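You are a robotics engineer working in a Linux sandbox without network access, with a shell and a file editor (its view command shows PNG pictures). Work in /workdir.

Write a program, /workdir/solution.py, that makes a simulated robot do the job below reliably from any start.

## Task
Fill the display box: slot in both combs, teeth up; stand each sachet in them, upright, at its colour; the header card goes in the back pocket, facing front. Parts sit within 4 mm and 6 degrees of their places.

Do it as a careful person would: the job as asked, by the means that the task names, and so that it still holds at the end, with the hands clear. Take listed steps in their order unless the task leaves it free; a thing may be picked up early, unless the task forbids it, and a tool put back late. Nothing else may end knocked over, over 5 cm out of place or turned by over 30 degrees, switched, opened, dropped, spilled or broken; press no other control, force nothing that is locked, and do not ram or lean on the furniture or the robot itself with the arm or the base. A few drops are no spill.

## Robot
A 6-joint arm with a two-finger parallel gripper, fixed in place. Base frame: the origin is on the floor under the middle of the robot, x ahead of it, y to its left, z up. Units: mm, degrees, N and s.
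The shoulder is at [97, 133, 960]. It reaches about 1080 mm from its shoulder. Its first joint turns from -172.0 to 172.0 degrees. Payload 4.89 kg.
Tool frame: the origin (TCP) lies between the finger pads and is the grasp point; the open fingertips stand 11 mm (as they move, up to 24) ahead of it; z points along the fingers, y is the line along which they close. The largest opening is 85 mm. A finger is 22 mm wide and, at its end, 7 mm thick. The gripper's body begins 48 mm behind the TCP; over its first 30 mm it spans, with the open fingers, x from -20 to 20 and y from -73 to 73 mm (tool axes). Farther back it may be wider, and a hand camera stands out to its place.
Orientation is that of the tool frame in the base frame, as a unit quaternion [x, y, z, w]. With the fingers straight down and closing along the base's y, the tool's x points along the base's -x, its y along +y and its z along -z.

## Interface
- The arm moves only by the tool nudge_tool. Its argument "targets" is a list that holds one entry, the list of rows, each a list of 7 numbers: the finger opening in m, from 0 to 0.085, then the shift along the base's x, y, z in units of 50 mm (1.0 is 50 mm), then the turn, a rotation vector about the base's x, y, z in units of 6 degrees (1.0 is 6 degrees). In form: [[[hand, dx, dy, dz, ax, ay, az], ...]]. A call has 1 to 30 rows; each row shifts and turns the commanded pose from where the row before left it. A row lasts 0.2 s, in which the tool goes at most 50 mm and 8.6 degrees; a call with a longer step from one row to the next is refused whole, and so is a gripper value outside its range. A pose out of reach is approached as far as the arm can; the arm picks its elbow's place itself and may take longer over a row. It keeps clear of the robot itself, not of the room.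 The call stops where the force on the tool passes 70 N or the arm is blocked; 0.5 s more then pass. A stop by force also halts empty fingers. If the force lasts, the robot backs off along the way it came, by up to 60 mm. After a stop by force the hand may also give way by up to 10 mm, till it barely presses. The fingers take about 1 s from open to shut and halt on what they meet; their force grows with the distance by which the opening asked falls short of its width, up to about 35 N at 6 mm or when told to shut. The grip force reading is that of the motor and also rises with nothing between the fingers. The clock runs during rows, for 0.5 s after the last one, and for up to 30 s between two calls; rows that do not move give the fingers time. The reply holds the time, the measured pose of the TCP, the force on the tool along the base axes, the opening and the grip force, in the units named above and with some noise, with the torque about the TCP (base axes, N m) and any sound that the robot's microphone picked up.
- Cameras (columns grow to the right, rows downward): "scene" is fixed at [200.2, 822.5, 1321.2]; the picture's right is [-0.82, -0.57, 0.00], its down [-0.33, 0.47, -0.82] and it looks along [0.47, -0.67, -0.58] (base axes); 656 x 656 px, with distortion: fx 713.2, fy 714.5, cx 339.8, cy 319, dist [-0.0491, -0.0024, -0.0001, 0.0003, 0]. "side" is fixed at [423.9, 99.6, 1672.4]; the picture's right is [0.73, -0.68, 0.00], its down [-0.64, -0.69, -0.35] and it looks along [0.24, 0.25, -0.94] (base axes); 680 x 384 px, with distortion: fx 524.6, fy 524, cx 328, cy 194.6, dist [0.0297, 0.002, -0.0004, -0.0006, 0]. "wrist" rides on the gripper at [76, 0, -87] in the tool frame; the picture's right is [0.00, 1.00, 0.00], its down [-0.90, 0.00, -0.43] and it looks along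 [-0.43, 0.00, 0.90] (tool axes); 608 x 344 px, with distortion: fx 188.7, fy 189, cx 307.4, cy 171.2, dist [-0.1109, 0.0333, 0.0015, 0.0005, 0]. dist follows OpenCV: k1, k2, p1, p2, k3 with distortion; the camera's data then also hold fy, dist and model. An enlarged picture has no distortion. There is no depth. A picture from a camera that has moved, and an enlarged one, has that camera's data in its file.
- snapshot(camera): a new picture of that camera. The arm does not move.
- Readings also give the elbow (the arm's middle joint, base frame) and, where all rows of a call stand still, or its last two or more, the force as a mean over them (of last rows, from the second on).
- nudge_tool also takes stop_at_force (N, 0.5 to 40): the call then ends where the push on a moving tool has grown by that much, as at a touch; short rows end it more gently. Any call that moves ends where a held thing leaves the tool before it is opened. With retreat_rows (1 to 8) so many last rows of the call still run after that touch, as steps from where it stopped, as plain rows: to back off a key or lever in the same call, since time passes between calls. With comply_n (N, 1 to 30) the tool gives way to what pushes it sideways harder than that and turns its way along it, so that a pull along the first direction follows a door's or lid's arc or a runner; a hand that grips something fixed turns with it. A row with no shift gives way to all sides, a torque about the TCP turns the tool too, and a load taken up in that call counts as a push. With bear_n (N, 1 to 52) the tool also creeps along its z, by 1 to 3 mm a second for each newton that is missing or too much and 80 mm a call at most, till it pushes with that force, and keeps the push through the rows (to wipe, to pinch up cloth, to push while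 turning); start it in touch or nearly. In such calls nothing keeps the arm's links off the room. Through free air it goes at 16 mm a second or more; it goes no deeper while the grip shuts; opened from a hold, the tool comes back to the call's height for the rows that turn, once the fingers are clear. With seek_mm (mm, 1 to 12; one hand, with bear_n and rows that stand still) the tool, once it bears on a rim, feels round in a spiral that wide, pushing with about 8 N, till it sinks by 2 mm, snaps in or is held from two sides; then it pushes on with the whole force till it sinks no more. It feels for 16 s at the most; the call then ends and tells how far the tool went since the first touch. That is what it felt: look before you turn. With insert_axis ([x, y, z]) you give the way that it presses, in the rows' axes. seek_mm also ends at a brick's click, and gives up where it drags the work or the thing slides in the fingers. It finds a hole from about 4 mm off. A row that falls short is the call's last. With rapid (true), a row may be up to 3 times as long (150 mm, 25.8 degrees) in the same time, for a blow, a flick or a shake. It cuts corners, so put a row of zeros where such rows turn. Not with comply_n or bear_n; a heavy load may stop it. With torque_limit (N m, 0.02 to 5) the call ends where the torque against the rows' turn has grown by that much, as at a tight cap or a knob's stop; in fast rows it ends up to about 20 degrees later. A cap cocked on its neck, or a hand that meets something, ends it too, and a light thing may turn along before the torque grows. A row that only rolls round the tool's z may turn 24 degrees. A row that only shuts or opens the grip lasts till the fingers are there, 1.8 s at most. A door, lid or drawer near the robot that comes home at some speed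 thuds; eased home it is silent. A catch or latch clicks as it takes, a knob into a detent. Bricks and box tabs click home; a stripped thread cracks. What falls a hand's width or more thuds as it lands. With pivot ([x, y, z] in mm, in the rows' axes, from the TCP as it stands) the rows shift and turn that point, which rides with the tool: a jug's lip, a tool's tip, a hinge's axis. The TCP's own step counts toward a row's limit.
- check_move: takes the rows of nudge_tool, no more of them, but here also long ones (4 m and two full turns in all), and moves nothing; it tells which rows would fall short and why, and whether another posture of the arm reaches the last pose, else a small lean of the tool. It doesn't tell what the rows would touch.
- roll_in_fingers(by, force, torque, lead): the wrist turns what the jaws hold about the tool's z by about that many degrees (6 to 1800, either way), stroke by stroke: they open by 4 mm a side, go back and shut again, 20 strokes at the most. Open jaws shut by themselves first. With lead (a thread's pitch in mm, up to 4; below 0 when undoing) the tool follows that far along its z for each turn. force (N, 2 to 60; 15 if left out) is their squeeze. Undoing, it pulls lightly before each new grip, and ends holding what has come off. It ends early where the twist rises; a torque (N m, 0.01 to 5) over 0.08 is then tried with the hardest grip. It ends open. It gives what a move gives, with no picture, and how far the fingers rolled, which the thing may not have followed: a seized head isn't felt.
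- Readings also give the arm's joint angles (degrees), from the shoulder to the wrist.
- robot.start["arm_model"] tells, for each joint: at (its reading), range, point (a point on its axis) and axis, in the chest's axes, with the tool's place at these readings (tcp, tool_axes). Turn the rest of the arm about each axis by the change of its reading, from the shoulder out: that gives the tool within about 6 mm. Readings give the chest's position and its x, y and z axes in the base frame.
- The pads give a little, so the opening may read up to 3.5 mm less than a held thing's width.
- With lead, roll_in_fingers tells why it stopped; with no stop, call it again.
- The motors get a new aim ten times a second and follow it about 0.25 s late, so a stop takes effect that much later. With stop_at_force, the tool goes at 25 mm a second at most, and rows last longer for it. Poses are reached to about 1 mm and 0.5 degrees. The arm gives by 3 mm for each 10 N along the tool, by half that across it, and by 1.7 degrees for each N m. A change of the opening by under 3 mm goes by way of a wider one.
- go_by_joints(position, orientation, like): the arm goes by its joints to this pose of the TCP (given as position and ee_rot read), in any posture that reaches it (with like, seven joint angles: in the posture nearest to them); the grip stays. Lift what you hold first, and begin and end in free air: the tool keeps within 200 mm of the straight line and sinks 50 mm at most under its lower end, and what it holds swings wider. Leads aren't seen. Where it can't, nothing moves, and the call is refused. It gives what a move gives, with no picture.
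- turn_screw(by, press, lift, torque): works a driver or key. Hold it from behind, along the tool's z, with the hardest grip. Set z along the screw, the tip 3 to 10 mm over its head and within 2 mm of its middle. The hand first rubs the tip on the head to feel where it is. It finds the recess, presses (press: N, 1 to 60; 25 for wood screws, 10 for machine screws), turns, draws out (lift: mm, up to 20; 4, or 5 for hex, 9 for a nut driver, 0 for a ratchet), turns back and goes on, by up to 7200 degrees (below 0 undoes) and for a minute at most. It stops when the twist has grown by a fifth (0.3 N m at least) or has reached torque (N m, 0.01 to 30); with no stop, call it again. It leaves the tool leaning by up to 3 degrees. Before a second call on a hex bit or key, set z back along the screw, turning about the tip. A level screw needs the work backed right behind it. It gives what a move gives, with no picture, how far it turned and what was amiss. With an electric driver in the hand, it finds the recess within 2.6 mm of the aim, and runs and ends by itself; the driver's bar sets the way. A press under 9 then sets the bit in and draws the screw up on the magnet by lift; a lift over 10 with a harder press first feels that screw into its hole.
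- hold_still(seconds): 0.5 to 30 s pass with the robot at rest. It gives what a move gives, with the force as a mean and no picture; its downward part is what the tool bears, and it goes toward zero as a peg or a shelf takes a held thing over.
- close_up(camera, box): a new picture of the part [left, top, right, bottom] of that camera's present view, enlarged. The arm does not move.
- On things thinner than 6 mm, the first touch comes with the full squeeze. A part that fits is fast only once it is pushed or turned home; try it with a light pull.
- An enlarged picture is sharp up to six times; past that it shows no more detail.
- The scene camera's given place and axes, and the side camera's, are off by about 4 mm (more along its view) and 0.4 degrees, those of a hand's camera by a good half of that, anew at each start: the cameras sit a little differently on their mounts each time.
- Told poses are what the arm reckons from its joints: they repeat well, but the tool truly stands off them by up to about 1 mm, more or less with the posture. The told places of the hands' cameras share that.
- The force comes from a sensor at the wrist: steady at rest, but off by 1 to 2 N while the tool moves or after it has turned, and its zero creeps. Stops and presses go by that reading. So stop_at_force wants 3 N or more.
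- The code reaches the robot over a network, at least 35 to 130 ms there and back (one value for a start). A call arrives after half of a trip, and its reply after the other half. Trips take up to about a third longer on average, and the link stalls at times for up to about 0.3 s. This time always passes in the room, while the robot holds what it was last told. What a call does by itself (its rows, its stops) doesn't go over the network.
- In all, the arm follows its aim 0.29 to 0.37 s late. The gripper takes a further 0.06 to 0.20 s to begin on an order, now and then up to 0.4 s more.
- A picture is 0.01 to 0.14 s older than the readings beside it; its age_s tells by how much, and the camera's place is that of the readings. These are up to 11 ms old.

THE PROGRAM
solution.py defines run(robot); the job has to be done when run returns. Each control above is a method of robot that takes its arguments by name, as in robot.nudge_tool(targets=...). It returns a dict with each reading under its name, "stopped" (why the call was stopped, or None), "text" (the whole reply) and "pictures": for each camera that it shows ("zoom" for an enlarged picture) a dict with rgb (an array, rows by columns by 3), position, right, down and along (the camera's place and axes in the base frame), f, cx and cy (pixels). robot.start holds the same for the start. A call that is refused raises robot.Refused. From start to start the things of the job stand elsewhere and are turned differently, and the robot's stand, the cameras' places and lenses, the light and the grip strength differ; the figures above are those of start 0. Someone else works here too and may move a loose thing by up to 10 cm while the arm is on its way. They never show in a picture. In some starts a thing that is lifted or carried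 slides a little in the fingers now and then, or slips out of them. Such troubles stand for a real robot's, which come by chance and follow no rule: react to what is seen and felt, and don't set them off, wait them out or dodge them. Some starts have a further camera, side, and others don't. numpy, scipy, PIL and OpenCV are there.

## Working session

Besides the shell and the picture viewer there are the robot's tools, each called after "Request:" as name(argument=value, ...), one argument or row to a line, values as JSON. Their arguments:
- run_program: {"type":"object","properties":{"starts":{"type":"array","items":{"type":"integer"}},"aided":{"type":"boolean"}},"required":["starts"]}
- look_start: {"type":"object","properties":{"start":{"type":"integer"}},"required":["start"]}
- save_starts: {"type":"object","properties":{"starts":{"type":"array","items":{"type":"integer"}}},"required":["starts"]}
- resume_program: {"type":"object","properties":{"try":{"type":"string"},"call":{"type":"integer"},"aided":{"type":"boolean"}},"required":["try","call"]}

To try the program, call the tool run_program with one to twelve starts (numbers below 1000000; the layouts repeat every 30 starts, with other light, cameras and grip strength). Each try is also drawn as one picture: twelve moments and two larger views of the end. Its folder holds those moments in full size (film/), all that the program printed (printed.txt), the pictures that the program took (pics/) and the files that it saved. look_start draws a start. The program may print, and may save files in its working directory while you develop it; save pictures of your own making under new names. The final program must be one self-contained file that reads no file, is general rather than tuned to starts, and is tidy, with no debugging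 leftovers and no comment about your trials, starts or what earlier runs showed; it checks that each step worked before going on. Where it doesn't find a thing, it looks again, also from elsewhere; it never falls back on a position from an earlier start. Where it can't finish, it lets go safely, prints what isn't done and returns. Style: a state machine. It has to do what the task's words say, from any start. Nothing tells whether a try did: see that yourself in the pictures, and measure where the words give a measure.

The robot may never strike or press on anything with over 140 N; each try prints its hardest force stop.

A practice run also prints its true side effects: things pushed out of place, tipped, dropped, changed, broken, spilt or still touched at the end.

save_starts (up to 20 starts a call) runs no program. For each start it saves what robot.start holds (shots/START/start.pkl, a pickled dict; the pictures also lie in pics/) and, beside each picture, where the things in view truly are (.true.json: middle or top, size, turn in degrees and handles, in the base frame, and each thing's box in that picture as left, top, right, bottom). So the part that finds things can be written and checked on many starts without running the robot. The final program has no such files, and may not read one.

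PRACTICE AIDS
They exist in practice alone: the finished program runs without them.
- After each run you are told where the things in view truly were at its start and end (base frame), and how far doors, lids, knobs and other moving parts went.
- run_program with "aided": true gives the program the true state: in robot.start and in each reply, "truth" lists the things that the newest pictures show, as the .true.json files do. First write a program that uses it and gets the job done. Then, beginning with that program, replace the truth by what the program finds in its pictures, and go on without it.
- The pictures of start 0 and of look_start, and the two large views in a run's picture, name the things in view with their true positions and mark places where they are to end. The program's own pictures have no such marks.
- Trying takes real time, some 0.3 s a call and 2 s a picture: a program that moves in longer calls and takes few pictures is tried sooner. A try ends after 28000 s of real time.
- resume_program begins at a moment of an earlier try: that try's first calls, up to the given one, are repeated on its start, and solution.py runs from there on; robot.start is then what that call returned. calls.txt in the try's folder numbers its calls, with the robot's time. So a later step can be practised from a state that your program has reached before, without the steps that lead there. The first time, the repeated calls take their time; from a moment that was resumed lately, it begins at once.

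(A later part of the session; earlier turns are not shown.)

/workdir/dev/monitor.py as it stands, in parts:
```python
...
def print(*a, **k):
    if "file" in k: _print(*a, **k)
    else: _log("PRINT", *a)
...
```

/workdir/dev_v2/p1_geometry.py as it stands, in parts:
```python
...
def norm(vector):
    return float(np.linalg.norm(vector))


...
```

```bash
cd /workdir/runs && sed -n 155,235p 014_start43/log.txt | cut -c1-200 | grep -v "miss \|sachet v\|card v"; sed -n 490,499p 014_start4/log.txt | cut -c1-200
```

```text
    #47 t91 n7 d[-164.5  -81.     0.6] -> [754.3, 340.2, 827.6] F[0.6, 0.3, -0.1] T[-0.07, 0.14, -0.04] w22.1 q7 -104 
    #48 shot 18 f 240
  fit comb v1 agree 0.74 colour 1.00 moved [ 0.7 -0.4  0.4 -0.2 -0.  -0.1] err [ 0.1 -0.8  1. ] yaw -0.6 tilt 0/0.6
STATE grasp comb | front comb cpu 21
    #49 t93 n3 d[  0.1   0.9 -20.6] -> [755.4, 341.4, 806.8] F[0.8, 0.4, 1.0] T[-0.08, 0.17, -0.03] w22.1 q7 -104 
    #50 t95 n4 d[ -0.2   0.  -38.9] -> [755.2, 341.3, 768.1] F[0.0, -0.1, -0.4] T[0.02, 0.01, 0.01] w22.1 q7 -104 
    #51 t97 n3 d[0. 0. 0.] -> [755.3, 341.3, 768.2] F[-0.1, -0.1, 0.0] T[0.03, 0.0, 0.0] w4.0 q7 -103 
STATE lift comb | front comb cpu 21
    #52 t99 n4 d[ 0.  0. 30.] -> [755.0, 341.0, 798.2] F[-0.1, -0.1, -1.2] T[-0.01, -0.03, -0.02] w4.0 q7 -103 
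    #53 shot 19 f 192
  fit comb v1 agree 0.73 colour 0.80 moved [ 0.2 -0.8 11.  -0.   0.3  0. ] err [ 0.8 -0.8  1. ] yaw 0.2 tilt 0/0.1
    #54 t100 n2 d[-0.2  0.2 33.9] -> [755.0, 341.0, 832.2] F[0.0, -0.1, 0.2] T[0.02, 0.0, -0.02] w4.8 q7 -103 
STATE carry comb | front comb cpu 21
    #55 t101 n6 d[145.7  19.1  11.3] -> [762.8, 341.8, 840.8] F[0.9, -0.5, -1.4] T[0.05, 0.11, -0.04] w0.0 q7 -104 stopped in row 3: the held thing left the tool; the commanded pose is now the measure
PRINT carry: stopped in row 3: the held thing left the tool; the commanded pose is now the measured one
STATE recover comb | front comb cpu 21
    #56 t103 n3 d[0. 0. 0.] -> [761.5, 342.9, 841.5] F[0.3, -0.1, -0.1] T[0.02, 0.04, -0.03] w6.1 q7 -104 
    #57 t105 n6 d[-1.   0.8 79.2] -> [760.3, 343.4, 920.7] F[0.1, 0.3, -0.9] T[-0.06, 0.01, -0.02] w6.1 q7 -104 
    #58 t108 n14 d[129.2  46.9  79.8] -> [888.5, 390.6, 1000.5] F[1.2, -0.5, -1.0] T[0.09, 0.11, -0.05] w6.1 q7 -36 
    #59 shot 20 f 223
  fit display box v1 agree 0.91 colour 0.82 moved [ 0.5 -0.2  0.1  0.  -0.   0. ] err [1.1 0.9 0.7] yaw 0.1 tilt 0/0.0
    #60 t110 n4 d[-39.1  31.7 -38.9] -> [849.7, 422.5, 962.0] F[0.7, -0.5, -0.5] T[0.08, 0.05, -0.05] w6.1 q7 -33 
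    #61 shot 21 f 451
    #62 t112 n6 d[ 81.6 -93.7  -1.3] -> [931.5, 328.1, 960.6] F[1.4, -0.5, -0.3] T[0.08, 0.16, -0.04] w6.1 q7 -40 
    #63 shot 22 f 442
STATE survey | front comb cpu 21
    #64 t115 n10 d[-223.1  180.7    9.7] -> [708.2, 509.5, 970.3] F[0.3, -1.0, -0.9] T[0.17, -0.05, -0.06] w85.1 q7 12 
    #65 shot 23 f 175
    #66 t117 n7 d[   2.5 -192.1   -0. ] -> [710.4, 317.0, 970.2] F[0.2, -0.3, -0.2] T[0.04, -0.04, -0.06] w85.1 q7 -2 
    #67 shot 24 f 175
    #68 t120 n9 d[ 216.6 -172.7    0.5] -> [927.1, 144.1, 970.4] F[0.7, -1.6, -0.3] T[0.24, 0.04, -0.07] w85.1 q7 -16 
    #69 shot 25 f 175
    #70 t122 n5 d[86.5  8.3 -5.3] -> [1013.6, 152.1, 965.7] F[1.5, 0.1, -1.1] T[0.02, 0.07, -0.08] w85.1 q7 -16 
    #71 shot 26 f 175
  fit comb v4 agree 0.74 colour 0.99 moved [-0.  -0.1  0.6  0.1 -0.  -0.8] err [-0.7 -0.4  0.8] yaw 0.2 tilt 0/0.1
  fit comb v4 agree 0.67 colour 0.89 moved [-2.6 -0.2  0.5  0.  -0.  -0.9] err [-22.   -0.5   0.7] yaw 0.1 tilt 0/0.0
  fit comb v4 agree 0.67 colour 0.89 moved [-2.   0.3  0.5 -0.  -0.  -0.8] err [20.7 -0.5  0.8] yaw 0.2 tilt 0/0.0
  fit comb v4 agree 0.66 colour 0.82 moved [-2.2 -0.3  0.5 -0.   0.  -0.9] err [42.1 -0.5  0.7] yaw 0.1 tilt 0/0.0
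  fit comb v4 agree 0.62 colour 0.79 moved [-2.4  0.4  0.5 -0.   0.  -0.9] err [-43.5  -0.5   0.7] yaw 0.1 tilt 0/0.0
    #72 t133 n17 d[-467.8  343.7    4.8] -> [544.9, 496.1, 970.5] F[1.4, -0.5, -0.7] T[0.09, 0.11, -0.07] w85.1 q7 18 
      miss [-0.  -0.1  0.1] [-0.2, -0.11, 0.12]
    #190 t347 n5 d[ -0.   0. -42.] -> [584.8, 435.6, 800.9] F[0.0, 0.4, 0.2] T[-0.05, 0.01, 0.0] w22.0 q7 -27 
      miss [-0.1 -0.2  0. ] [-0.26, -0.01, 0.12]
    #191 t349 n3 d[0. 0. 0.] -> [584.8, 435.6, 800.9] F[-0.1, 0.1, 0.4] T[-0.02, 0.0, 0.01] w5.2 q7 -27 
STATE lift red sachet | red sachet in slot 8 cpu 27
    #192 t350 n4 d[ 0.  0. 30.] -> [584.7, 435.6, 830.7] F[-0.7, 0.2, -0.9] T[-0.03, -0.09, -0.03] w5.6 q7 -27 
      miss [ 0.  -0.   0.2] [-0.16, 0.02, 0.07]
    #193 t351 n3 d[-0.1  0.  70.1] -> [584.9, 435.7, 863.5] F[-0.7, -0.1, 0.3] T[0.01, -0.1, 0.02] w0.0 q7 -27 stopped in row 3: the held thing left the tool; the commanded pose is now the measured on
PRINT lift: stopped in row 3: the held thing left the tool; the commanded pose is now the measured one
STATE recover red sachet | red sachet in slot 8 cpu 27
```

```bash
cd /workdir/dev && cat > t24.py <<'E'
import re,glob,numpy as np,collections
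np.set_printoptions(precision=2,suppress=True,linewidth=170)
pat=re.compile(r'#(\d+) t(\d+) n(\d+) d\[(.*?)\] -> \[(.*?)\] F\[(.*?)\] T\[(.*?)\] w([\d.-]+)(.*)')
dF=collections.defaultdict(list); dW=collections.defaultdict(list)
for f in glob.glob('/workdir/runs/01[34]_start*/log.txt'):
    st='';prev=None
    for i,l in enumerate(open(f)):
        if l.startswith('STATE'): st=l.split()[1]; kind='comb' if 'comb |' in l else 'card' if 'card |' in l else 'sachet'; continue
        m=pat.search(l)
        if not m: continue
        d=np.array(m[4].split(),float); F=np.array(eval(m[6])); T=np.array(eval(m[7])); w=float(m[8]); n=int(m[3]); tag=f[18:-8]+':%d'%(i+1)
        if st=='grasp': w0=w
        if st in('lift','carry','insert') and w>0.8: dW[kind,st].append((round(w-w0,2),tag))
        if st=='insert':
            if n==1 or (n<=3 and abs(d[2])<2): F0,T0=F,T
            if d[2]<-2 and -d[2]/n<1.25 and 'stopped' not in m[9]: dF[kind].append((round(F[2]-F0[2],1),round(np.linalg.norm((T-T0)[:2]),2),tag))
for k,v in dF.items(): print(k,len(v),'sd %.2f'%np.std([x[0] for x in v]),sorted(v)[::-1][:5],'| T',sorted(v,key=lambda x:-x[1])[:3])
for k,v in dW.items(): print(k,len(v),'sd %.2f'%np.std([x[0] for x in v]),sorted(v)[::-1][:4],sorted(v)[:3])
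E
python3 t24.py | sed 's/np.float64//g' | cut -c1-330; grep -n "mean" ../runs/014_start1/calls.txt | head -2; grep -n "follow_box" ../runs/014_*/log.txt | cut -c1-100
```

```text
comb 48 sd 0.75 [((2.9), (0.16), 'start1:165'), ((2.1), (0.14), 'start28:128'), ((1.6), (0.09), 'start32:169'), ((1.2), (0.08), 'start15:113'), ((1.1), (0.1), 'start18:96')] | T [((-0.4), (0.4), 'start23:96'), ((0.3), (0.26), 'start17:158'), ((0.0), (0.25), 'start22:155')]
sachet 207 sd 0.60 [((1.7), (0.3), 'start28:477'), ((1.7), (0.17), 'start28:391'), ((1.4), (0.04), 'start23:225'), ((1.3), (0.19), 'start17:532'), ((1.2), (0.13), 'start42:398')] | T [((-1.4), (0.36), 'start23:308'), ((-0.2), (0.33), 'start23:513'), ((-1.2), (0.33), 'start42:263')]
card 93 sd 0.69 [((1.8), (0.15), 'start13:668'), ((1.8), (0.11), 'start13:672'), ((1.4), (0.27), 'start17:581'), ((1.4), (0.04), 'start22:580'), ((1.3), (0.17), 'start42:622')] | T [((-0.5), (0.3), 'start27:608'), ((-1.8), (0.29), 'start23:560'), ((1.4), (0.27), 'start17:581')]
('comb', 'lift') 98 sd 0.08 [(0.8, 'start43:170'), (0.0, 'start4:151'), (0.0, 'start4:147'), (0.0, 'start4:104')] [(0.0, 'start10:138'), (0.0, 'start10:142'), (0.0, 'start10:78')]
('comb', 'carry') 48 sd 0.00 [(0.0, 'start4:154'), (0.0, 'start4:107'), (0.0, 'start43:265'), (0.0, 'start43:113')] [(0.0, 'start10:145'), (0.0, 'start10:85'), (0.0, 'start13:133')]
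('comb', 'insert') 208 sd 0.00 [(0.0, 'start4:169'), (0.0, 'start4:167'), (0.0, 'start4:165'), (0.0, 'start4:161')] [(0.0, 'start10:100'), (0.0, 'start10:103'), (0.0, 'start10:109')]
('sachet', 'lift') 415 sd 0.02 [(0.4, 'start4:495'), (0.0, 'start4:595'), (0.0, 'start4:593'), (0.0, 'start4:552')] [(0.0, 'start10:185'), (0.0, 'start10:187'), (0.0, 'start10:226')]
('sachet', 'carry') 209 sd 0.00 [(0.0, 'start4:598'), (0.0, 'start4:555'), (0.0, 'start4:457'), (0.0, 'start4:414')] [(0.0, 'start10:190'), (0.0, 'start10:231'), (0.0, 'start10:317')]
('sachet', 'insert') 830 sd 0.00 [(0.0, 'start4:611'), (0.0, 'start4:609'), (0.0, 'start4:607'), (0.0, 'start4:603')] [(0.0, 'start10:195'), (0.0, 'start10:197'), (0.0, 'start10:199')]
('card', 'lift') 48 sd 0.00 [(0.0, 'start4:641'), (0.0, 'start4:639'), (0.0, 'start43:702'), (0.0, 'start43:700')] [(0.0, 'start10:607'), (0.0, 'start10:609'), (0.0, 'start13:651')]
('card', 'carry') 24 sd 0.00 [(0.0, 'start4:644'), (0.0, 'start43:705'), (0.0, 'start42:610'), (0.0, 'start33:592')] [(0.0, 'start10:612'), (0.0, 'start13:656'), (0.0, 'start15:569')]
('card', 'insert') 168 sd 0.00 [(0.0, 'start4:662'), (0.0, 'start4:660'), (0.0, 'start4:658'), (0.0, 'start4:656')] [(0.0, 'start10:617'), (0.0, 'start10:621'), (0.0, 'start10:623')]
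../runs/014_start26/log.txt:553:STATE follow_box red sachet | red sachet in slot 9 cpu 28
../runs/014_start28/log.txt:561:STATE follow_box red sachet | red sachet in slot 9 cpu 29
```

```bash
cd /workdir/dev && wc -l *.py && cat p7_job.py
```

```text
   132 aided1.py
    45 base.py
     9 build.py
    17 bundle.py
    53 devlib.py
    20 explore2.py
    19 explore3.py
    16 fits.py
    34 geo.py
    10 m1.py
    11 m2.py
    83 monitor.py
    63 p1_geometry.py
   184 p2_shapes.py
   213 p3_fit.py
   181 p4_find.py
   145 p5_arm.py
   145 p6_plan.py
   445 p7_job.py
    28 reach.py
    14 reach2.py
     9 rep.py
    12 show.py
    10 slides.py
    10 t1.py
    21 t10.py
    11 t11.py
     9 t12.py
    13 t13.py
     7 t14.py
    15 t15.py
    11 t16.py
    11 t17.py
    19 t18.py
    14 t19.py
    19 t2.py
    23 t20.py
     8 t21.py
    24 t22.py
    12 t23.py
    18 t24.py
    36 t3.py
    10 t4.py
    11 t5.py
    27 t6.py
    13 t7.py
    18 t8.py
    16 t9.py
    11 tile.py
  2285 total
# ---------------------------------------------------------------- the job

TABLE_HEIGHTS = np.arange(660.0, 781.0, 20.0)
SURVEY_SPOTS = ((-260, -60), (-140, -210), (140, -210), (260, -90),
                (-380, -170), (-200, 20), (0, -120), (360, -190))
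SURVEY_STANCES = ((90, 280), (55, 250), (125, 300))
MAX_ATTEMPTS, MAX_MISHAPS = 6, 30
TOUCH_FORCE, FIRST_LIFT, SAFE_HEIGHT = 4.0, 30.0, 200.0
EMPTY_WIDTH, SEAM_WIDTH, SEAM_SLIDE, MAX_SLIDE = 0.8, 4.3, 20.0, 8.0
SEARCH_STEPS = (0, 0, 1, -1, 2, -2)
SHIFT_LIMIT, ANGLE_LIMIT = 4.0 + 1.5, 6.0 + 2.0     # what the task allows, and the scatter of a measurement


@dataclass
class Handling:
    """How the part at hand is taken to its place, and how far that has got."""
    grip: np.ndarray            # the tool's planned pose in the part's frame
    turn: float                 # of the part in its place
    origin: np.ndarray = None   # the part's pose in its rack
    grasped: np.ndarray = None  # the part's pose in the tool's frame as the fingers shut
    lifted: np.ndarray = None   # the tool's pose with the part clear of the rack
    delivered: bool = False
    box_confirmed: bool = False
    jams: int = 0


class Job:
    """The state machine. Each state is a method that returns the next state."""

    def __init__(self, robot):
        self.robot, self.arm = robot, Arm(robot)
        self.box, self.places = None, []
        self.waiting, self.filled = [], {}      # the parts in the racks, and the part in each place
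        self.place = self.part = self.handling = None
        self.attempts, self.mishaps = Counter(), 0
        self.stances = itertools.cycle(SURVEY_STANCES)

    def run(self):
        state = self.find_box
        while state:
            try:
                state = state()
            except (Mishap, self.robot.Refused) as mishap:
                print(f"{state.__name__}: {mishap}")
                self.mishaps += 1
                if self.mishaps < MAX_MISHAPS:
                    state = self.recover
                else:
                    state = self.give_up if self.mishaps < MAX_MISHAPS + 3 else self.report

    # -- what is known

    @property
    def holding(self):
        return self.part is not None and self.part.holder is self.arm

    @property
    def standing(self):
        return [self.box, *self.filled.values(), *self.waiting] if self.box else []

    @property
    def bodies(self):
        return self.standing + [self.part] * self.holding

    @property
    def kind(self):
        return KINDS[self.part.shape]

    @property
    def target(self):
        return self.box.pose @ self.place.local @ pose(rz=self.handling.turn)

    @property
    def front(self):
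        """The box's frame, turned if need be so that y points away from the robot."""
        away = self.box.pose[:2, 1] @ (self.box.pose[:2, 3] - SHOULDER[:2]) > 0
        return self.box.pose @ pose(rz=0 if away else 180)

    def empty_places(self):
        return [place for place in self.places if place not in self.filled]

    def open_places(self):
        """The empty places of the earliest step that can still be worked on."""
        empty = self.empty_places()
        if any(place.shape is COMB for place in empty):
            empty = [place for place in empty if place.shape is not SACHET]
        empty = [place for place in empty if self.attempts[place] < MAX_ATTEMPTS]
        return [place for place in empty if place.shape is empty[0].shape]

    def missing(self):
        """How many parts of each sort have not been found, the card first: it would pass for a green sachet."""
        wanted = Counter((place.shape, place.colour) for place in reversed(self.empty_places()))
        return wanted - Counter((part.shape, part.colour) for part in self.waiting)

    # -- moving and looking

    def outline(self):
        """Points, in the tool's frame, on the hand and on what it holds."""
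        points = [WRIST_SKIN, hand_shape(self.arm.opening).skin(12.0)]
        if self.holding:
            points.append(transform(self.part.local, self.part.shape.skin(8.0)))
        return np.concatenate(points)

    def travel(self, goal):
        self.arm.move(*route(self.arm.aim, goal, self.outline(), self.standing), rest=1)

    def rise(self):
        height = max(0.0, self.box.pose[2, 3] + SAFE_HEIGHT - self.arm.pose[2, 3])
        clear = leaned(shifted(self.arm.pose, height * Z), self.arm.pose[:3, 3] - 80 * Z, 15)
        if clear is not None:
            self.arm.move(clear, step=15)

    def look_from(self, tool, pivot, shown):
        """A picture of the points shown from that pose, leaned to be reached and raised to be clear of things."""
        for height in np.arange(0, 100, 20):
            goal = leaned(shifted(tool, height * Z), pivot, 45)
            if goal is not None and clearance([goal], self.outline(), self.standing) > 10:
                self.travel(goal)
                return self.arm.look(shown)
        raise Mishap("the camera cannot get to its place")

    def look_down(self, point, yaw, height, shown, pitch=0.0):
        return self.look_from(pose(*point, rz=yaw) @ pose(ry=-pitch) @ pose(30, 0, height) @ DOWN, point, shown)

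    def look_around(self, point, yaw, height, span):
        return self.look_down(point, yaw, height, point + grid((-span, span), (-span, span), (0, 100)))

    def look_beside(self, part, tool, side):
        """A picture of a standing part from just over the grasp, a little to one side of its plane."""
        step = side * KINDS[part.shape].side_step * part.pose[:3, 1]
        return self.look_from(shifted(tool, step + 60 * Z), tool[:3, 3] - 60 * Z, part.corners())

    def look_facing(self, part, side):
        """A picture of one face of a standing part, with both its ends."""
        foot = upright(part)
        point = transform(foot, (0, side * 0.5 * part.shape.size[2], 0))
        return self.look_down(point, heading(foot) - side * 90, part.shape.size[2] + 100, part.corners())

    def look_into_box(self):
        """Two pictures of all that is in the box, which is searched for if it is not where it was."""
        if not self.search_box(self.look_around(self.box.pose[:3, 3], heading(self.front) + 90, 280, 220)):
            self.search_box(self.look_around(self.box.pose[:3, 3], heading(self.front) + 45, 280, 220))
        return [self.look_down(transform(self.front, (x, -30, 0)), heading(self.front) + 90, 240,
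                               self.box.corners() + 40 * Z) for x in (-70, 70)]

    def search_box(self, view):
        """Refit the box in a view that shows it whole; search the view if it is not where it was."""
        believed = self.box.pose
        if measure(self.box, [view], self.bodies, 14.0):
            return True
        pattern = pattern_of(self.box) + [(colour, weight / SLOTS, transform(place.local, points))
                                          for place, part in self.filled.items() if place.shape is not COMB
                                          for colour, weight, points in pattern_of(part)]
        for _, matrix in candidates(pattern, [view], believed[:3, 3], 160, heading(believed) + np.arange(-60, 61, 3), 3.0, 4):
            self.box.pose = matrix
            if measure(self.box, [view], self.bodies, 14.0):
                return True
        self.box.pose = believed
        return False

    def box_is_there(self):
        return measure(self.box, [self.arm.look(self.box.corners())], self.bodies) or self.handling.box_confirmed

    def confirm(self, place, views):
        """Count the place as filled only if its part is seen in it, in the views or else from close by."""
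        part = self.filled.setdefault(place, place.occupant(self.box))

        def sits(views):
            part.local = place.local
            if not measure(part, views, self.bodies):
                return False
            shift, angle = misplacement(part, self.box.pose @ place.local)
            return shift < SHIFT_LIMIT and angle < ANGLE_LIMIT

        if views and sits(views):
            return True
        for side in np.array([1, -1]) * near_side(part):
            view = self.look_facing(place.occupant(self.box), side)
            measure(self.box, [view], self.bodies, 8.0)
            if sits([view]):
                return True
        del self.filled[place]
        return False

    # -- the part in the hand

    def check_grip(self):
        if not EMPTY_WIDTH < self.arm.width < self.kind.width + 2.0:
            raise Mishap(f"the {self.part.name} is not between the fingers")

    def measure_hold(self):
        """Correct the part's pose in the hand, and return how far it has slid down since the grasp.

        A comb is seen. A sachet is felt, for it thins towards its seam. The card shows neither.
        """
        self.check_grip()
        grasped = self.handling.grasped
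        if self.part.shape is SACHET and self.arm.width < SEAM_WIDTH:
            self.part.local = grasped @ pose(z=-SEAM_SLIDE)
        if self.part.shape is COMB:
            believed, self.part.local = self.part.local, grasped @ pose(z=-11)
            view = self.arm.look(self.part.corners())
            searches = [(3, 1.5, 14, 0, 9 if self.handling.jams else 1, 0)]
            if fit_edges(self.part, [view], [], searches, (3, 0.7, 15, 0.1, 4, 0.3)) < 0.45:
                self.part.local = believed
        return -twist(inverse(grasped) @ self.part.local)[2]

    def way_in(self):
        tools = placing(self.target, inverse(self.part.local), self.kind)
        if tools is None:
            raise Mishap(f"the place of the {self.place.name} is out of reach")
        return tools

    def let_go(self):
        """Open the fingers a little and draw them off the part."""
        self.arm.set_fingers(self.kind.width + 6.0)
        self.part.attach(None)
        self.arm.move(shifted(self.arm.aim, 50 * self.part.pose[:3, 2]), step=15)

    # -- states

    def find_box(self):
        """Look closely wherever the fixed cameras show stripes, then all round."""
        fixed = [View(picture) for name, picture in self.robot.start["pictures"].items() if name != "wrist"]
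        height = np.median(TABLE_HEIGHTS)
        spots = [box.pose[:3, 3] for box in box_candidates(fixed, SHOULDER + 400 * X, 750, [height], 8.0, 2)[:3]]
        spots += [pose(*SHOULDER[:2], height, rz=turn)[:3] @ (700, 0, 0, 1) for turn in (0, 35, -35, 70, -70)]
        for spot in spots:
            view = self.look_around(spot, bearing(spot), 320, 400)
            for candidate in box_candidates([view], spot, 330, TABLE_HEIGHTS, 4.0)[:2]:
                self.box = face_box(candidate, [view])
                if self.box:
                    return self.calibrate_camera
        return self.report

    def calibrate_camera(self):
        """See the box from several sides to learn how the hand camera really sits."""
        for height in (200, 230):
            views = []
            for turn, pitch in ((180, 0), (120, 35), (60, 35), (0, 0), (90, 0)):
                views.append(self.look_down(self.box.pose[:3, 3], heading(self.front) + turn, height + pitch / 2,
                                            self.box.corners(), pitch))
                if not pitch:
                    self.search_box(views[-1])
            box = face_box(self.box, views[-2:])
            if box and calibrate(box, views, least=3) and calibrate(box, views, least=4):
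                self.box, self.places = box, places_in(box)
                return self.survey
        raise Mishap("the pictures of the box do not agree")

    def survey(self):
        """Look round the box from ever more spots until every part is found; each time from another stance."""
        turn, height = next(self.stances)
        self.arm.opening, self.waiting, views = 85.0, [], []
        for spot in SURVEY_SPOTS:
            views.append(self.look_around(transform(self.front, (*spot, 0)), heading(self.front) + turn, height, 330))
            if len(views) >= 4 and len(views) % 2 == 0:
                centre = transform(self.front, (0, -60, RACK_FLOOR))
                for (shape, colour), wanted in self.missing().items():
                    self.waiting += find_standing(shape, colour, wanted, views, centre, 480, self.bodies)
                if not self.missing():
                    break
        return self.choose

    def choose(self):
        """Take up the first empty place for which there is a part; after a failure, with another part."""
        places, self.handling = self.open_places(), None
        for place in places:
            suited = [part for part in self.waiting if place.suits(part)]
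            if suited:
                self.place, self.part = place, suited[self.attempts[place] % len(suited)]
                self.attempts[place] += 1
                return self.approach
        self.attempts.update(places)
        return self.survey if places else self.inspect

    def approach(self):
        """Plan the grip, and measure the part from close by."""
        plan = choose_grip(self.part, self.box.pose @ self.place.local, self.bodies)
        if plan is None:
            raise Mishap(f"no grip on the {self.part.name} reaches its place")
        self.handling, self.arm.opening = Handling(*plan), self.kind.opening
        grasp = upright(self.part) @ self.handling.grip
        nearer = near_side(self.part)
        for side in (nearer, -nearer):
            views = [self.look_facing(self.part, nearer)] if self.part.shape is CARD else []
            views.append(self.look_beside(self.part, grasp, side))
            if any(measure(self.part, views, self.bodies, slack) for slack in (4.0, 12.0)):
                return self.grasp
        raise Mishap(f"the {self.part.name} is not where it was")

    def grasp(self):
        foot, grip = upright(self.part), self.handling.grip
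        tools = picking(foot, grip, self.kind)
        if tools is None:
            return self.choose
        over, grasp, self.handling.lifted = tools
        self.travel(over)
        if self.arm.move(grasp, step=10, touch=6.0):
            raise Mishap(f"the fingers met something at the {self.part.name}")
        self.arm.set_fingers(0.0)
        self.check_grip()
        in_plane = twist(grip @ inverse(self.arm.pose) @ foot) * (1, 0, 1, 0, 1, 0)
        self.part.holder, self.part.local = self.arm, inverse(grip) @ pose(*in_plane)
        self.handling.grasped, self.handling.origin = self.part.local, self.part.pose
        self.waiting.remove(self.part)
        return self.lift

    def lift(self):
        """Draw the part out of its slot; take it anew if it slides."""
        self.arm.move(shifted(self.arm.aim, FIRST_LIFT * Z), step=10)
        if self.measure_hold() > MAX_SLIDE:
            print(f"the {self.part.name} slid in the fingers")
            return self.put_back
        self.arm.move(self.handling.lifted, step=25)
        return self.carry

    def carry(self):
        """Bring the part high over its place, and see that the box is still there."""
        self.check_grip()
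        self.travel(self.way_in()[0])
        self.handling.delivered = True
        self.measure_hold()
        return self.insert if self.box_is_there() else self.follow_box

    def follow_box(self):
        """Look for the box from higher up, the part still in the hand."""
        believed = self.box.pose
        for turn in (90, 45):
            if self.search_box(self.look_around(believed[:3, 3], heading(self.front) + turn, 280, 220)):
                self.handling.box_confirmed = norm(twist(inverse(believed) @ self.box.pose)) < 2.0
                return self.go_on
        raise Mishap("the box is not to be seen")

    def go_on(self):
        """After a hitch, bring the part to its place once more if that is still worth trying."""
        self.attempts[self.place] += 1
        return self.carry if self.attempts[self.place] <= MAX_ATTEMPTS else self.put_back

    def insert(self):
        """Line the part up over its slot, feel it through the mouth and lower it until it touches."""
        if self.arm.move(self.way_in()[1], step=10, touch=TOUCH_FORCE, rest=1):
            raise Mishap(f"the {self.part.name} met something over the box")
        if not self.box_is_there():
            return self.follow_box
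        if self.handling.jams:
            self.measure_hold()
        aside = SEARCH_STEPS[self.handling.jams] * self.target[:3, :2] @ self.kind.search
        hover, *entry, through, deep = (shifted(tool, aside) for tool in self.way_in()[1:])
        self.arm.move(hover)
        if entry:
            touched = self.arm.move(entry[0], step=1.2, touch=TOUCH_FORCE)
            over = (self.arm.pose[2, 3] - entry[0][2, 3] + 3.0) * Z * touched
            self.arm.move(*(shifted(tool, over) for tool in entry), step=2, touch=2 * TOUCH_FORCE)
        if not self.arm.move(through, step=1.2, touch=TOUCH_FORCE):
            self.arm.move(shifted(deep, -3 * Z), step=3, touch=TOUCH_FORCE)
            self.check_grip()
            return self.release
        print(f"the {self.part.name} caught on the way in")
        self.handling.jams, self.handling.box_confirmed = self.handling.jams + 1, False
        self.arm.move(hover, step=10)
        return self.insert if self.handling.jams < len(SEARCH_STEPS) else self.put_back

    def release(self):
        self.let_go()
        self.filled[self.place] = self.place.occupant(self.box)
        return self.check

    def check(self):
        """See that the part sits in its place."""
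        views = []
        if self.part.shape is not CARD:
            free_side = np.sign(self.part.pose[:3, 1] @ self.box.pose[:3, :3] @ (1, -1, 0))
            views.append(self.look_beside(self.part, self.target @ self.handling.grip, free_side))
            measure(self.box, views, self.bodies)
        if not self.confirm(self.place, views):
            raise Mishap(f"the {self.place.name} does not sit right")
        return self.choose

    def put_back(self):
        """Stand the part in the slot that it came from."""
        self.check_grip()
        origin = self.handling.origin
        seat = origin @ inverse(self.part.local)
        over = shifted(seat, FIRST_LIFT * Z)
        if norm(self.arm.aim[:2, 3] - seat[:2, 3]) > 4:
            self.travel(self.handling.lifted)
            self.arm.move(over, step=10, touch=TOUCH_FORCE)
        for step in (0, 1, -1, 0.3):
            aside = step * origin[:3, 1]
            if step:
                self.arm.move(over, shifted(over, aside), step=10)
            self.arm.move(shifted(seat, aside - 6 * Z), step=2, touch=TOUCH_FORCE)
            if self.arm.pose[2, 3] < seat[2, 3] + 8:
                break
        self.let_go()
        self.part.pose = origin
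        self.waiting.append(self.part)
        return self.choose

    def recover(self):
        """Get clear; then go on with the part in the hand, or look afresh."""
        if not self.places:
            self.box = None
            return self.find_box
        if self.arm.width <= EMPTY_WIDTH:
            self.part = None
        if not self.holding and self.arm.opening == 0:
            self.arm.set_fingers(self.arm.width + 6.0)
        self.rise()
        if self.holding:
            return self.go_on
        views = self.look_into_box()
        if self.handling and self.handling.delivered:
            self.confirm(self.place, views)
        return self.survey

    def inspect(self):
        """Look the whole box over once more; go back to any place that turns out empty."""
        self.arm.opening = 85.0
        views = self.look_into_box()
        for place in list(self.filled):
            self.confirm(place, views)
        return self.survey if self.open_places() else self.report

    def give_up(self):
        """Set down what is in the hand, and get clear."""
        if self.holding:
            self.arm.move(shifted(self.arm.aim, (self.box.pose[2, 3] - self.part.pose[2, 3]) * Z), step=3, touch=TOUCH_FORCE)
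            self.let_go()
        if self.box:
            self.rise()
        return self.report

    def report(self):
        if not self.places:
            print("Not done: the box was not found.")
        elif self.empty_places():
            print("Not done:", ", ".join(place.name for place in self.empty_places()))
        else:
            print("The display box is filled.")


def run(robot):
    Job(robot).run()
```

```bash
cd /workdir/dev && cat p5_arm.py p6_plan.py
```

```text
# ---------------------------------------------------------------- the arm

SHOULDER, WRIST_LENGTH, WRIST_OFFSET, WRIST_LINK = np.array([60.0, 0.0, 960.0]), 242.0, 133.0, 100.0
MAX_STRETCH, MAX_ROLL = 806.0, 165.0
FINGERTIP = 24.0
DOWN = pose(ry=180)
WRIST_SKIN = wrist_shape().skin(12.0)


class Mishap(Exception):
    """A step did not go as planned."""


def pointing(yaw, pitch=0.0):
    """Fingers down, the camera looking along yaw; pitch swings the fingers that way too."""
    return pose(rz=yaw) @ pose(ry=-pitch) @ DOWN


def bearing(point):
    return np.degrees(np.arctan2(point[1] - SHOULDER[1], point[0] - SHOULDER[0]))


def posture(tool):
    """How far upper arm and forearm stretch for this pose, and the first and last joint's angles."""
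    wrist = tool[:3, 3] - WRIST_LENGTH * tool[:3, 2] - SHOULDER
    first = np.arctan2(wrist[1], wrist[0]) - np.arcsin(min(1.0, WRIST_OFFSET / norm(wrist[:2])))
    side = np.array([-np.sin(first), np.cos(first), 0.0])
    link = np.cross(tool[:3, 2], side)
    link /= norm(link)
    last = np.arctan2(link @ tool[:3, 1], -link @ tool[:3, 0])
    return norm(wrist - WRIST_OFFSET * side - WRIST_LINK * link), np.degrees(first), np.degrees(last)


def tilt_and_yaw(tool):
    """The tool's tilt from fingers down, as a rotation vector, and its yaw as the last joint counts it."""
    axis = np.cross(-Z, tool[:3, 2])
    tilt = np.degrees(np.arccos(np.clip(-tool[2, 2], -1, 1))) * axis / max(norm(axis), 1e-9)
    _, first, last = posture(tool)
    return np.r_[tilt[:2], first - last + wrapped(heading(pose(0, 0, 0, *-tilt) @ tool @ DOWN) - first + last)]


def between(start, end, step):
    """Poses on the way from start to end, at most step mm and 7 degrees apart."""
    first, last = (np.r_[tool[:3, 3], tilt_and_yaw(tool)] for tool in (start, end))
    count = int(max(norm((last - first)[:3]) / step, norm((last - first)[3:]) / 7.0)) + 1
    return [pose(*values[:5]) @ pointing(values[5]) for values in np.linspace(first, last, count + 1)[1:]]


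def leaned(tool, pivot, limit, axis=None):
    """The pose, leaned towards the robot about a level axis just enough to be reached, or None."""
    across = pose(rz=bearing(pivot))[:3, 1]
    axis = -across if axis is None else -np.sign(axis @ across) * axis
    for angle in np.arange(0, limit + 0.01, 0.5):
        candidate = pose(*pivot, *(angle * axis)) @ pose(*-pivot) @ tool
        stretch, _, last = posture(candidate)
        if stretch <= MAX_STRETCH:
            return candidate if abs(last) <= MAX_ROLL else None
    return None


class Arm:
    """Moves the tool to poses of the base frame, and takes pictures with the hand camera."""

    def __init__(self, robot):
        self.robot, self.reading = robot, robot.start
        self.lens = robot.start["pictures"]["wrist"]
        self.camera = inverse(self.pose) @ View(self.lens).told
        self.mount = np.zeros(6)
        self.opening = 85.0
        self.aim = self.pose        # the commanded pose, which the measured one scatters round

    @property
    def pose(self):
        matrix = pose(*self.reading["position"])
        matrix[:3, :3] = Rotation.from_quat(self.reading["ee_rot"]).as_matrix()
        return matrix

    @property
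    def width(self):
        return self.reading["gripper_width"]

    def move(self, *targets, step=40.0, touch=None, rest=0):
        """Go through the poses. With touch (N), stop at a contact and return whether there was one."""
        poses = [self.aim]
        for target in targets:
            poses += between(poses[-1], target, step)
        poses += poses[-1:] * rest
        rows = [[self.opening / 1000, *(b[:3, 3] - a[:3, 3]) / 50, *twist(b @ inverse(a))[3:] / 6]
                for a, b in zip(poses, poses[1:])]
        options = {"stop_at_force": touch} if touch else {}
        for first in range(0, len(rows), 30):
            self.reading = self.robot.nudge_tool(targets=[np.array(rows[first:first + 30]).tolist()], **options)
            self.aim, stopped = self.pose, self.reading["stopped"]
            if touch and stopped and "as much as was asked" in stopped:
                return True
            if stopped:
                raise Mishap(stopped)
        miss = twist(inverse(poses[-1]) @ self.pose)
        if norm(miss[:3]) > 6.0:
            raise Mishap("the arm fell short of its aim")
        if norm(miss[:3]) < 2.0:
            self.aim = poses[-1] @ pose(*0.25 * miss)
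        return False

    def set_fingers(self, opening):
        self.opening = opening
        self.move(rest=3)

    def look(self, points, border=15.0):
        """An enlarged picture that just holds the points."""
        height, width = self.lens["rgb"].shape[:2]
        local = transform(inverse(self.pose @ self.camera), points)
        rays = np.c_[np.clip(local[:, :2] / np.maximum(local[:, 2:], 10.0), -1.7, 1.7), np.ones(len(local))]
        pixels = cv2.projectPoints(rays, np.zeros(3), np.zeros(3), lens_matrix(self.lens),
                                   np.array(self.lens["dist"], float))[0][:, 0]
        low, high = np.clip([pixels.min(axis=0) - border, pixels.max(axis=0) + border], 0, (width, height))
        half = np.clip(np.max((high - low) / (width, height)), 0.3, 1.0) * np.array([width, height]) / 2
        middle = np.clip((low + high) / 2, half, (width, height) - half)
        reply = self.robot.close_up(camera="wrist", box=np.round(np.r_[middle - half, middle + half]).astype(int).tolist())
        return View(reply["pictures"]["zoom"], self.mount, Body("hand", hand_shape(self.width), self.pose))


def clearance(tools, points, bodies):
    """The least gap between the bodies and some points of the tool frame, over several poses."""
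    cloud = np.concatenate([transform(tool, points) for tool in tools])
    cloud = cloud[cloud[:, 2] < max((body.corners()[:, 2].max() for body in bodies), default=0) + 30]
    return min((body.distance(cloud) for body in bodies if len(cloud)), default=30.0)


def route(start, goal, points, bodies):
    """Waypoints from start to goal that lift the points of the tool frame clear over the bodies."""
    wanted = min(22.0, 0.8 * clearance([start, goal], points, bodies))
    for height in max(start[2, 3], goal[2, 3]) + np.arange(0, 260, 15):
        over = [shifted(tool, (height - tool[2, 3]) * Z) for tool in (start, goal)]
        over = [tool if height - end[2, 3] < 1 else leaned(tool, tool[:3, 3] - 100 * Z, 30)
                for tool, end in zip(over, (start, goal))]
        if over[0] is None or over[1] is None:
            continue
        way = [start, *over, goal]
        tools = [tool for a, b in zip(way, way[1:]) for tool in between(a, b, 10.0)]
        if max(posture(tool)[0] for tool in tools) < MAX_STRETCH + 5 and clearance(tools, points, bodies) >= wanted:
            return [b for a, b in zip(way, way[1:]) if not np.allclose(a, b)]
    raise Mishap("there is no free way for the hand")


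# ---------------------------------------------------------------- how each part is handled

@dataclass(frozen=True)
class Kind:
    """How to handle a kind of part. Heights are those of its foot over the foot of the box."""
    width: float                # between the shut fingers
    opening: float              # of the fingers as they come down round it
    holds: tuple                # where along it the fingers may take it
    depth: float                # of the grasp point under its top
    max_pitch: float            # of the hand, within the part's plane
    side_step: float            # of the camera, to see its face
    lifted: float               # clear of its rack and its neighbours
    high: float                 # clear of all that is in the box before it
    hover: float                # just over the mouth of its slot
    mouth: float
    seat: float
    search: tuple               # the step aside after it has caught on the mouth
    max_lean: float = 0.0       # out of its plane, which its rack and its slot leave room for


KINDS = {
    COMB: Kind(width=4.0, opening=22.0, holds=tuple(PITCH * np.arange(-3, 4)), depth=-1.0, max_pitch=55,
               side_step=0.0, lifted=68.0, high=80.0, hover=60.0, mouth=RIM, seat=FLOOR, search=(1.2, 0.0)),
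    SACHET: Kind(width=5.0, opening=22.0, holds=(-15.0, 0.0, 15.0), depth=2.0, max_pitch=35,
                 side_step=45.0, lifted=104.0, high=118.0, hover=62.0, mouth=FLOOR + COMB_SIZE[2],
                 seat=FLOOR + SPINE, search=(2.0, 0.0)),
    CARD: Kind(width=3.0, opening=50.0, holds=(-55.0, -28.0, 0.0, 28.0, 55.0), depth=10.0, max_pitch=50,
               side_step=60.0, lifted=62.0, high=130.0, hover=82.0, mouth=RIM, seat=FLOOR, search=(0.0, 0.9),
               max_lean=5.5),
}
POCKET_PLAY, AIR_LEAN = 1.6, 12.0
THROUGH, CORNER_DEPTH, CARD_TILT, CARD_SWAY = 10.0, 7.0, 7.0, 3.5


@dataclass(eq=False)
class Place:
    """Where a part belongs, in the box's frame."""
    name: str
    shape: Shape
    local: np.ndarray
    colour: str = None

    def suits(self, part):
        return part.shape is self.shape and part.colour == self.colour

    def occupant(self, box):
        """A part that stands exactly in this place."""
        return Body(self.name, self.shape, self.local, self.colour, holder=box)


def places_in(box):
    places = [Place(f"{name} comb", COMB, pose(0, y, FLOOR)) for name, y in zip(("back", "front"), GUIDES_Y)]
    for slot in range(SLOTS):
        colour = box.colour[slot * len(box.colour) // SLOTS]
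        local = pose((slot - (SLOTS - 1) / 2) * PITCH, MIDDLE_Y, KINDS[SACHET].seat, rz=90)
        places.append(Place(f"{colour} sachet in slot {slot + 1}", SACHET, local, colour))
    return places + [Place("header card", CARD, pose(0, POCKET_Y, FLOOR))]


def misplacement(part, target):
    """The distance of the part's middle from its place, and the angle between them."""
    middle = pose(z=part.shape.size[2] / 2)
    error = twist(inverse(target @ middle) @ part.pose @ middle)
    return norm(error[:3]), norm(error[3:])


def upright(part):
    """The part's pose once the fingers have righted it in its slot."""
    foot = transform(part.pose, (0, 0, 12)) - 12 * Z
    return pose(*foot, rz=heading(part.pose))


def near_side(part):
    """The sign of the part's y that points to the robot."""
    return np.sign(part.pose[:3, 1] @ (SHOULDER - part.pose[:3, 3]))


def holding(foot, height, grip, max_lean):
    """The tool pose that holds a part with its foot at a height over the pose foot, or None."""
    raised = shifted(foot, height * Z)
    return leaned(raised @ grip, raised[:3, 3], max_lean, raised[:3, 0])


def lean_of(matrix):
    """How far a part leans out of the upright plane."""
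    return abs(np.degrees(np.arcsin(matrix[2, 1])))


def picking(foot, grip, kind):
    """The tool poses over the part, at the grasp and with the part lifted, or None."""
    grasp = holding(foot, 0, grip, kind.max_lean)
    if grasp is None:
        return None
    over = shifted(grasp, (kind.depth + FINGERTIP + 16) * Z)
    tools = [leaned(over, over[:3, 3], 6), grasp, holding(foot, kind.lifted - RACK_FLOOR, grip, 2 * kind.max_lean)]
    return None if any(tool is None for tool in tools) else tools


def placing(target, grip, kind):
    """The tool poses with the part high over its place, hovering, through the mouth, and at its deepest.

    The card's pocket has no lead-in. So the card goes in by one corner, well short of the pocket's
    end, and slides to that end before the other corner comes down: three more poses after hovering.
    """
    def held(height, max_lean, motion=np.eye(4)):
        return holding(target, height - kind.seat, motion @ grip, max_lean)

    way, sway = [held(kind.hover, 0)], np.eye(4)
    if kind is KINDS[CARD]:
        end = np.sign(target[:3, 0] @ (SHOULDER - target[:3, 3]))
        corner, sway = end * CARD_SIZE[0] / 2, pose(end * CARD_SWAY)
        tilt = pose(corner, ry=end * CARD_TILT) @ pose(-corner)
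        way = [held(kind.hover, AIR_LEAN, inverse(sway) @ tilt)]
        way += [held(kind.mouth - CORNER_DEPTH, AIR_LEAN, motion) for motion in (inverse(sway) @ tilt, sway @ tilt, sway)]
    tools = [held(kind.high, AIR_LEAN), *way, held(kind.mouth - THROUGH, kind.max_lean, sway)]
    if any(tool is None for tool in tools):
        return None
    slope = np.tan(np.radians(lean_of(tools[-1] @ inverse(grip))))
    depth = min(kind.mouth - kind.seat, POCKET_PLAY / max(slope, 1e-3))
    return tools + [shifted(tools[-1], (THROUGH - depth) * Z)]


def choose_grip(part, target, bodies):
    """The tool's pose in the part's frame, and the turn of the target, that suit both ends best."""
    kind, foot = KINDS[part.shape], upright(part)
    pitches = np.arange(-kind.max_pitch, kind.max_pitch + 1, 5)
    turns = (0,) if part.shape is CARD else (0, 180)
    options = []
    for hold, pitch, side in itertools.product(kind.holds, pitches, (0, 180)):
        grip = pose(hold, 0, part.shape.size[2] - kind.depth) @ pointing(side, pitch)
        pick = picking(foot, grip, kind)
        for turn in turns if pick else ():
            place = placing(target @ pose(rz=turn), grip, kind)
            if place:
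                leans = sum(lean_of(tool @ inverse(grip)) for tool in (pick[1], place[-1]))
                strain = max(posture(tool)[0] for tool in pick + place) - (MAX_STRETCH - 15)
                rolls = [posture(tool)[2] for tool in (pick[1], place[-1])]
                swing = abs(rolls[0] - rolls[1]) + abs(rolls[0]) / 4
                cost = max(-pitch, 1.5 * pitch) / 10 + abs(hold) / 25 + 2 * leans + max(strain, 0) / 8 + swing / 60
                options.append((cost, grip, turn, pick + place))
    others = [body for body in bodies if body is not part]
    for _, grip, turn, tools in sorted(options, key=lambda option: option[0]):
        if clearance(tools, WRIST_SKIN, others) > 3.0:
            return grip, turn
    return None
```

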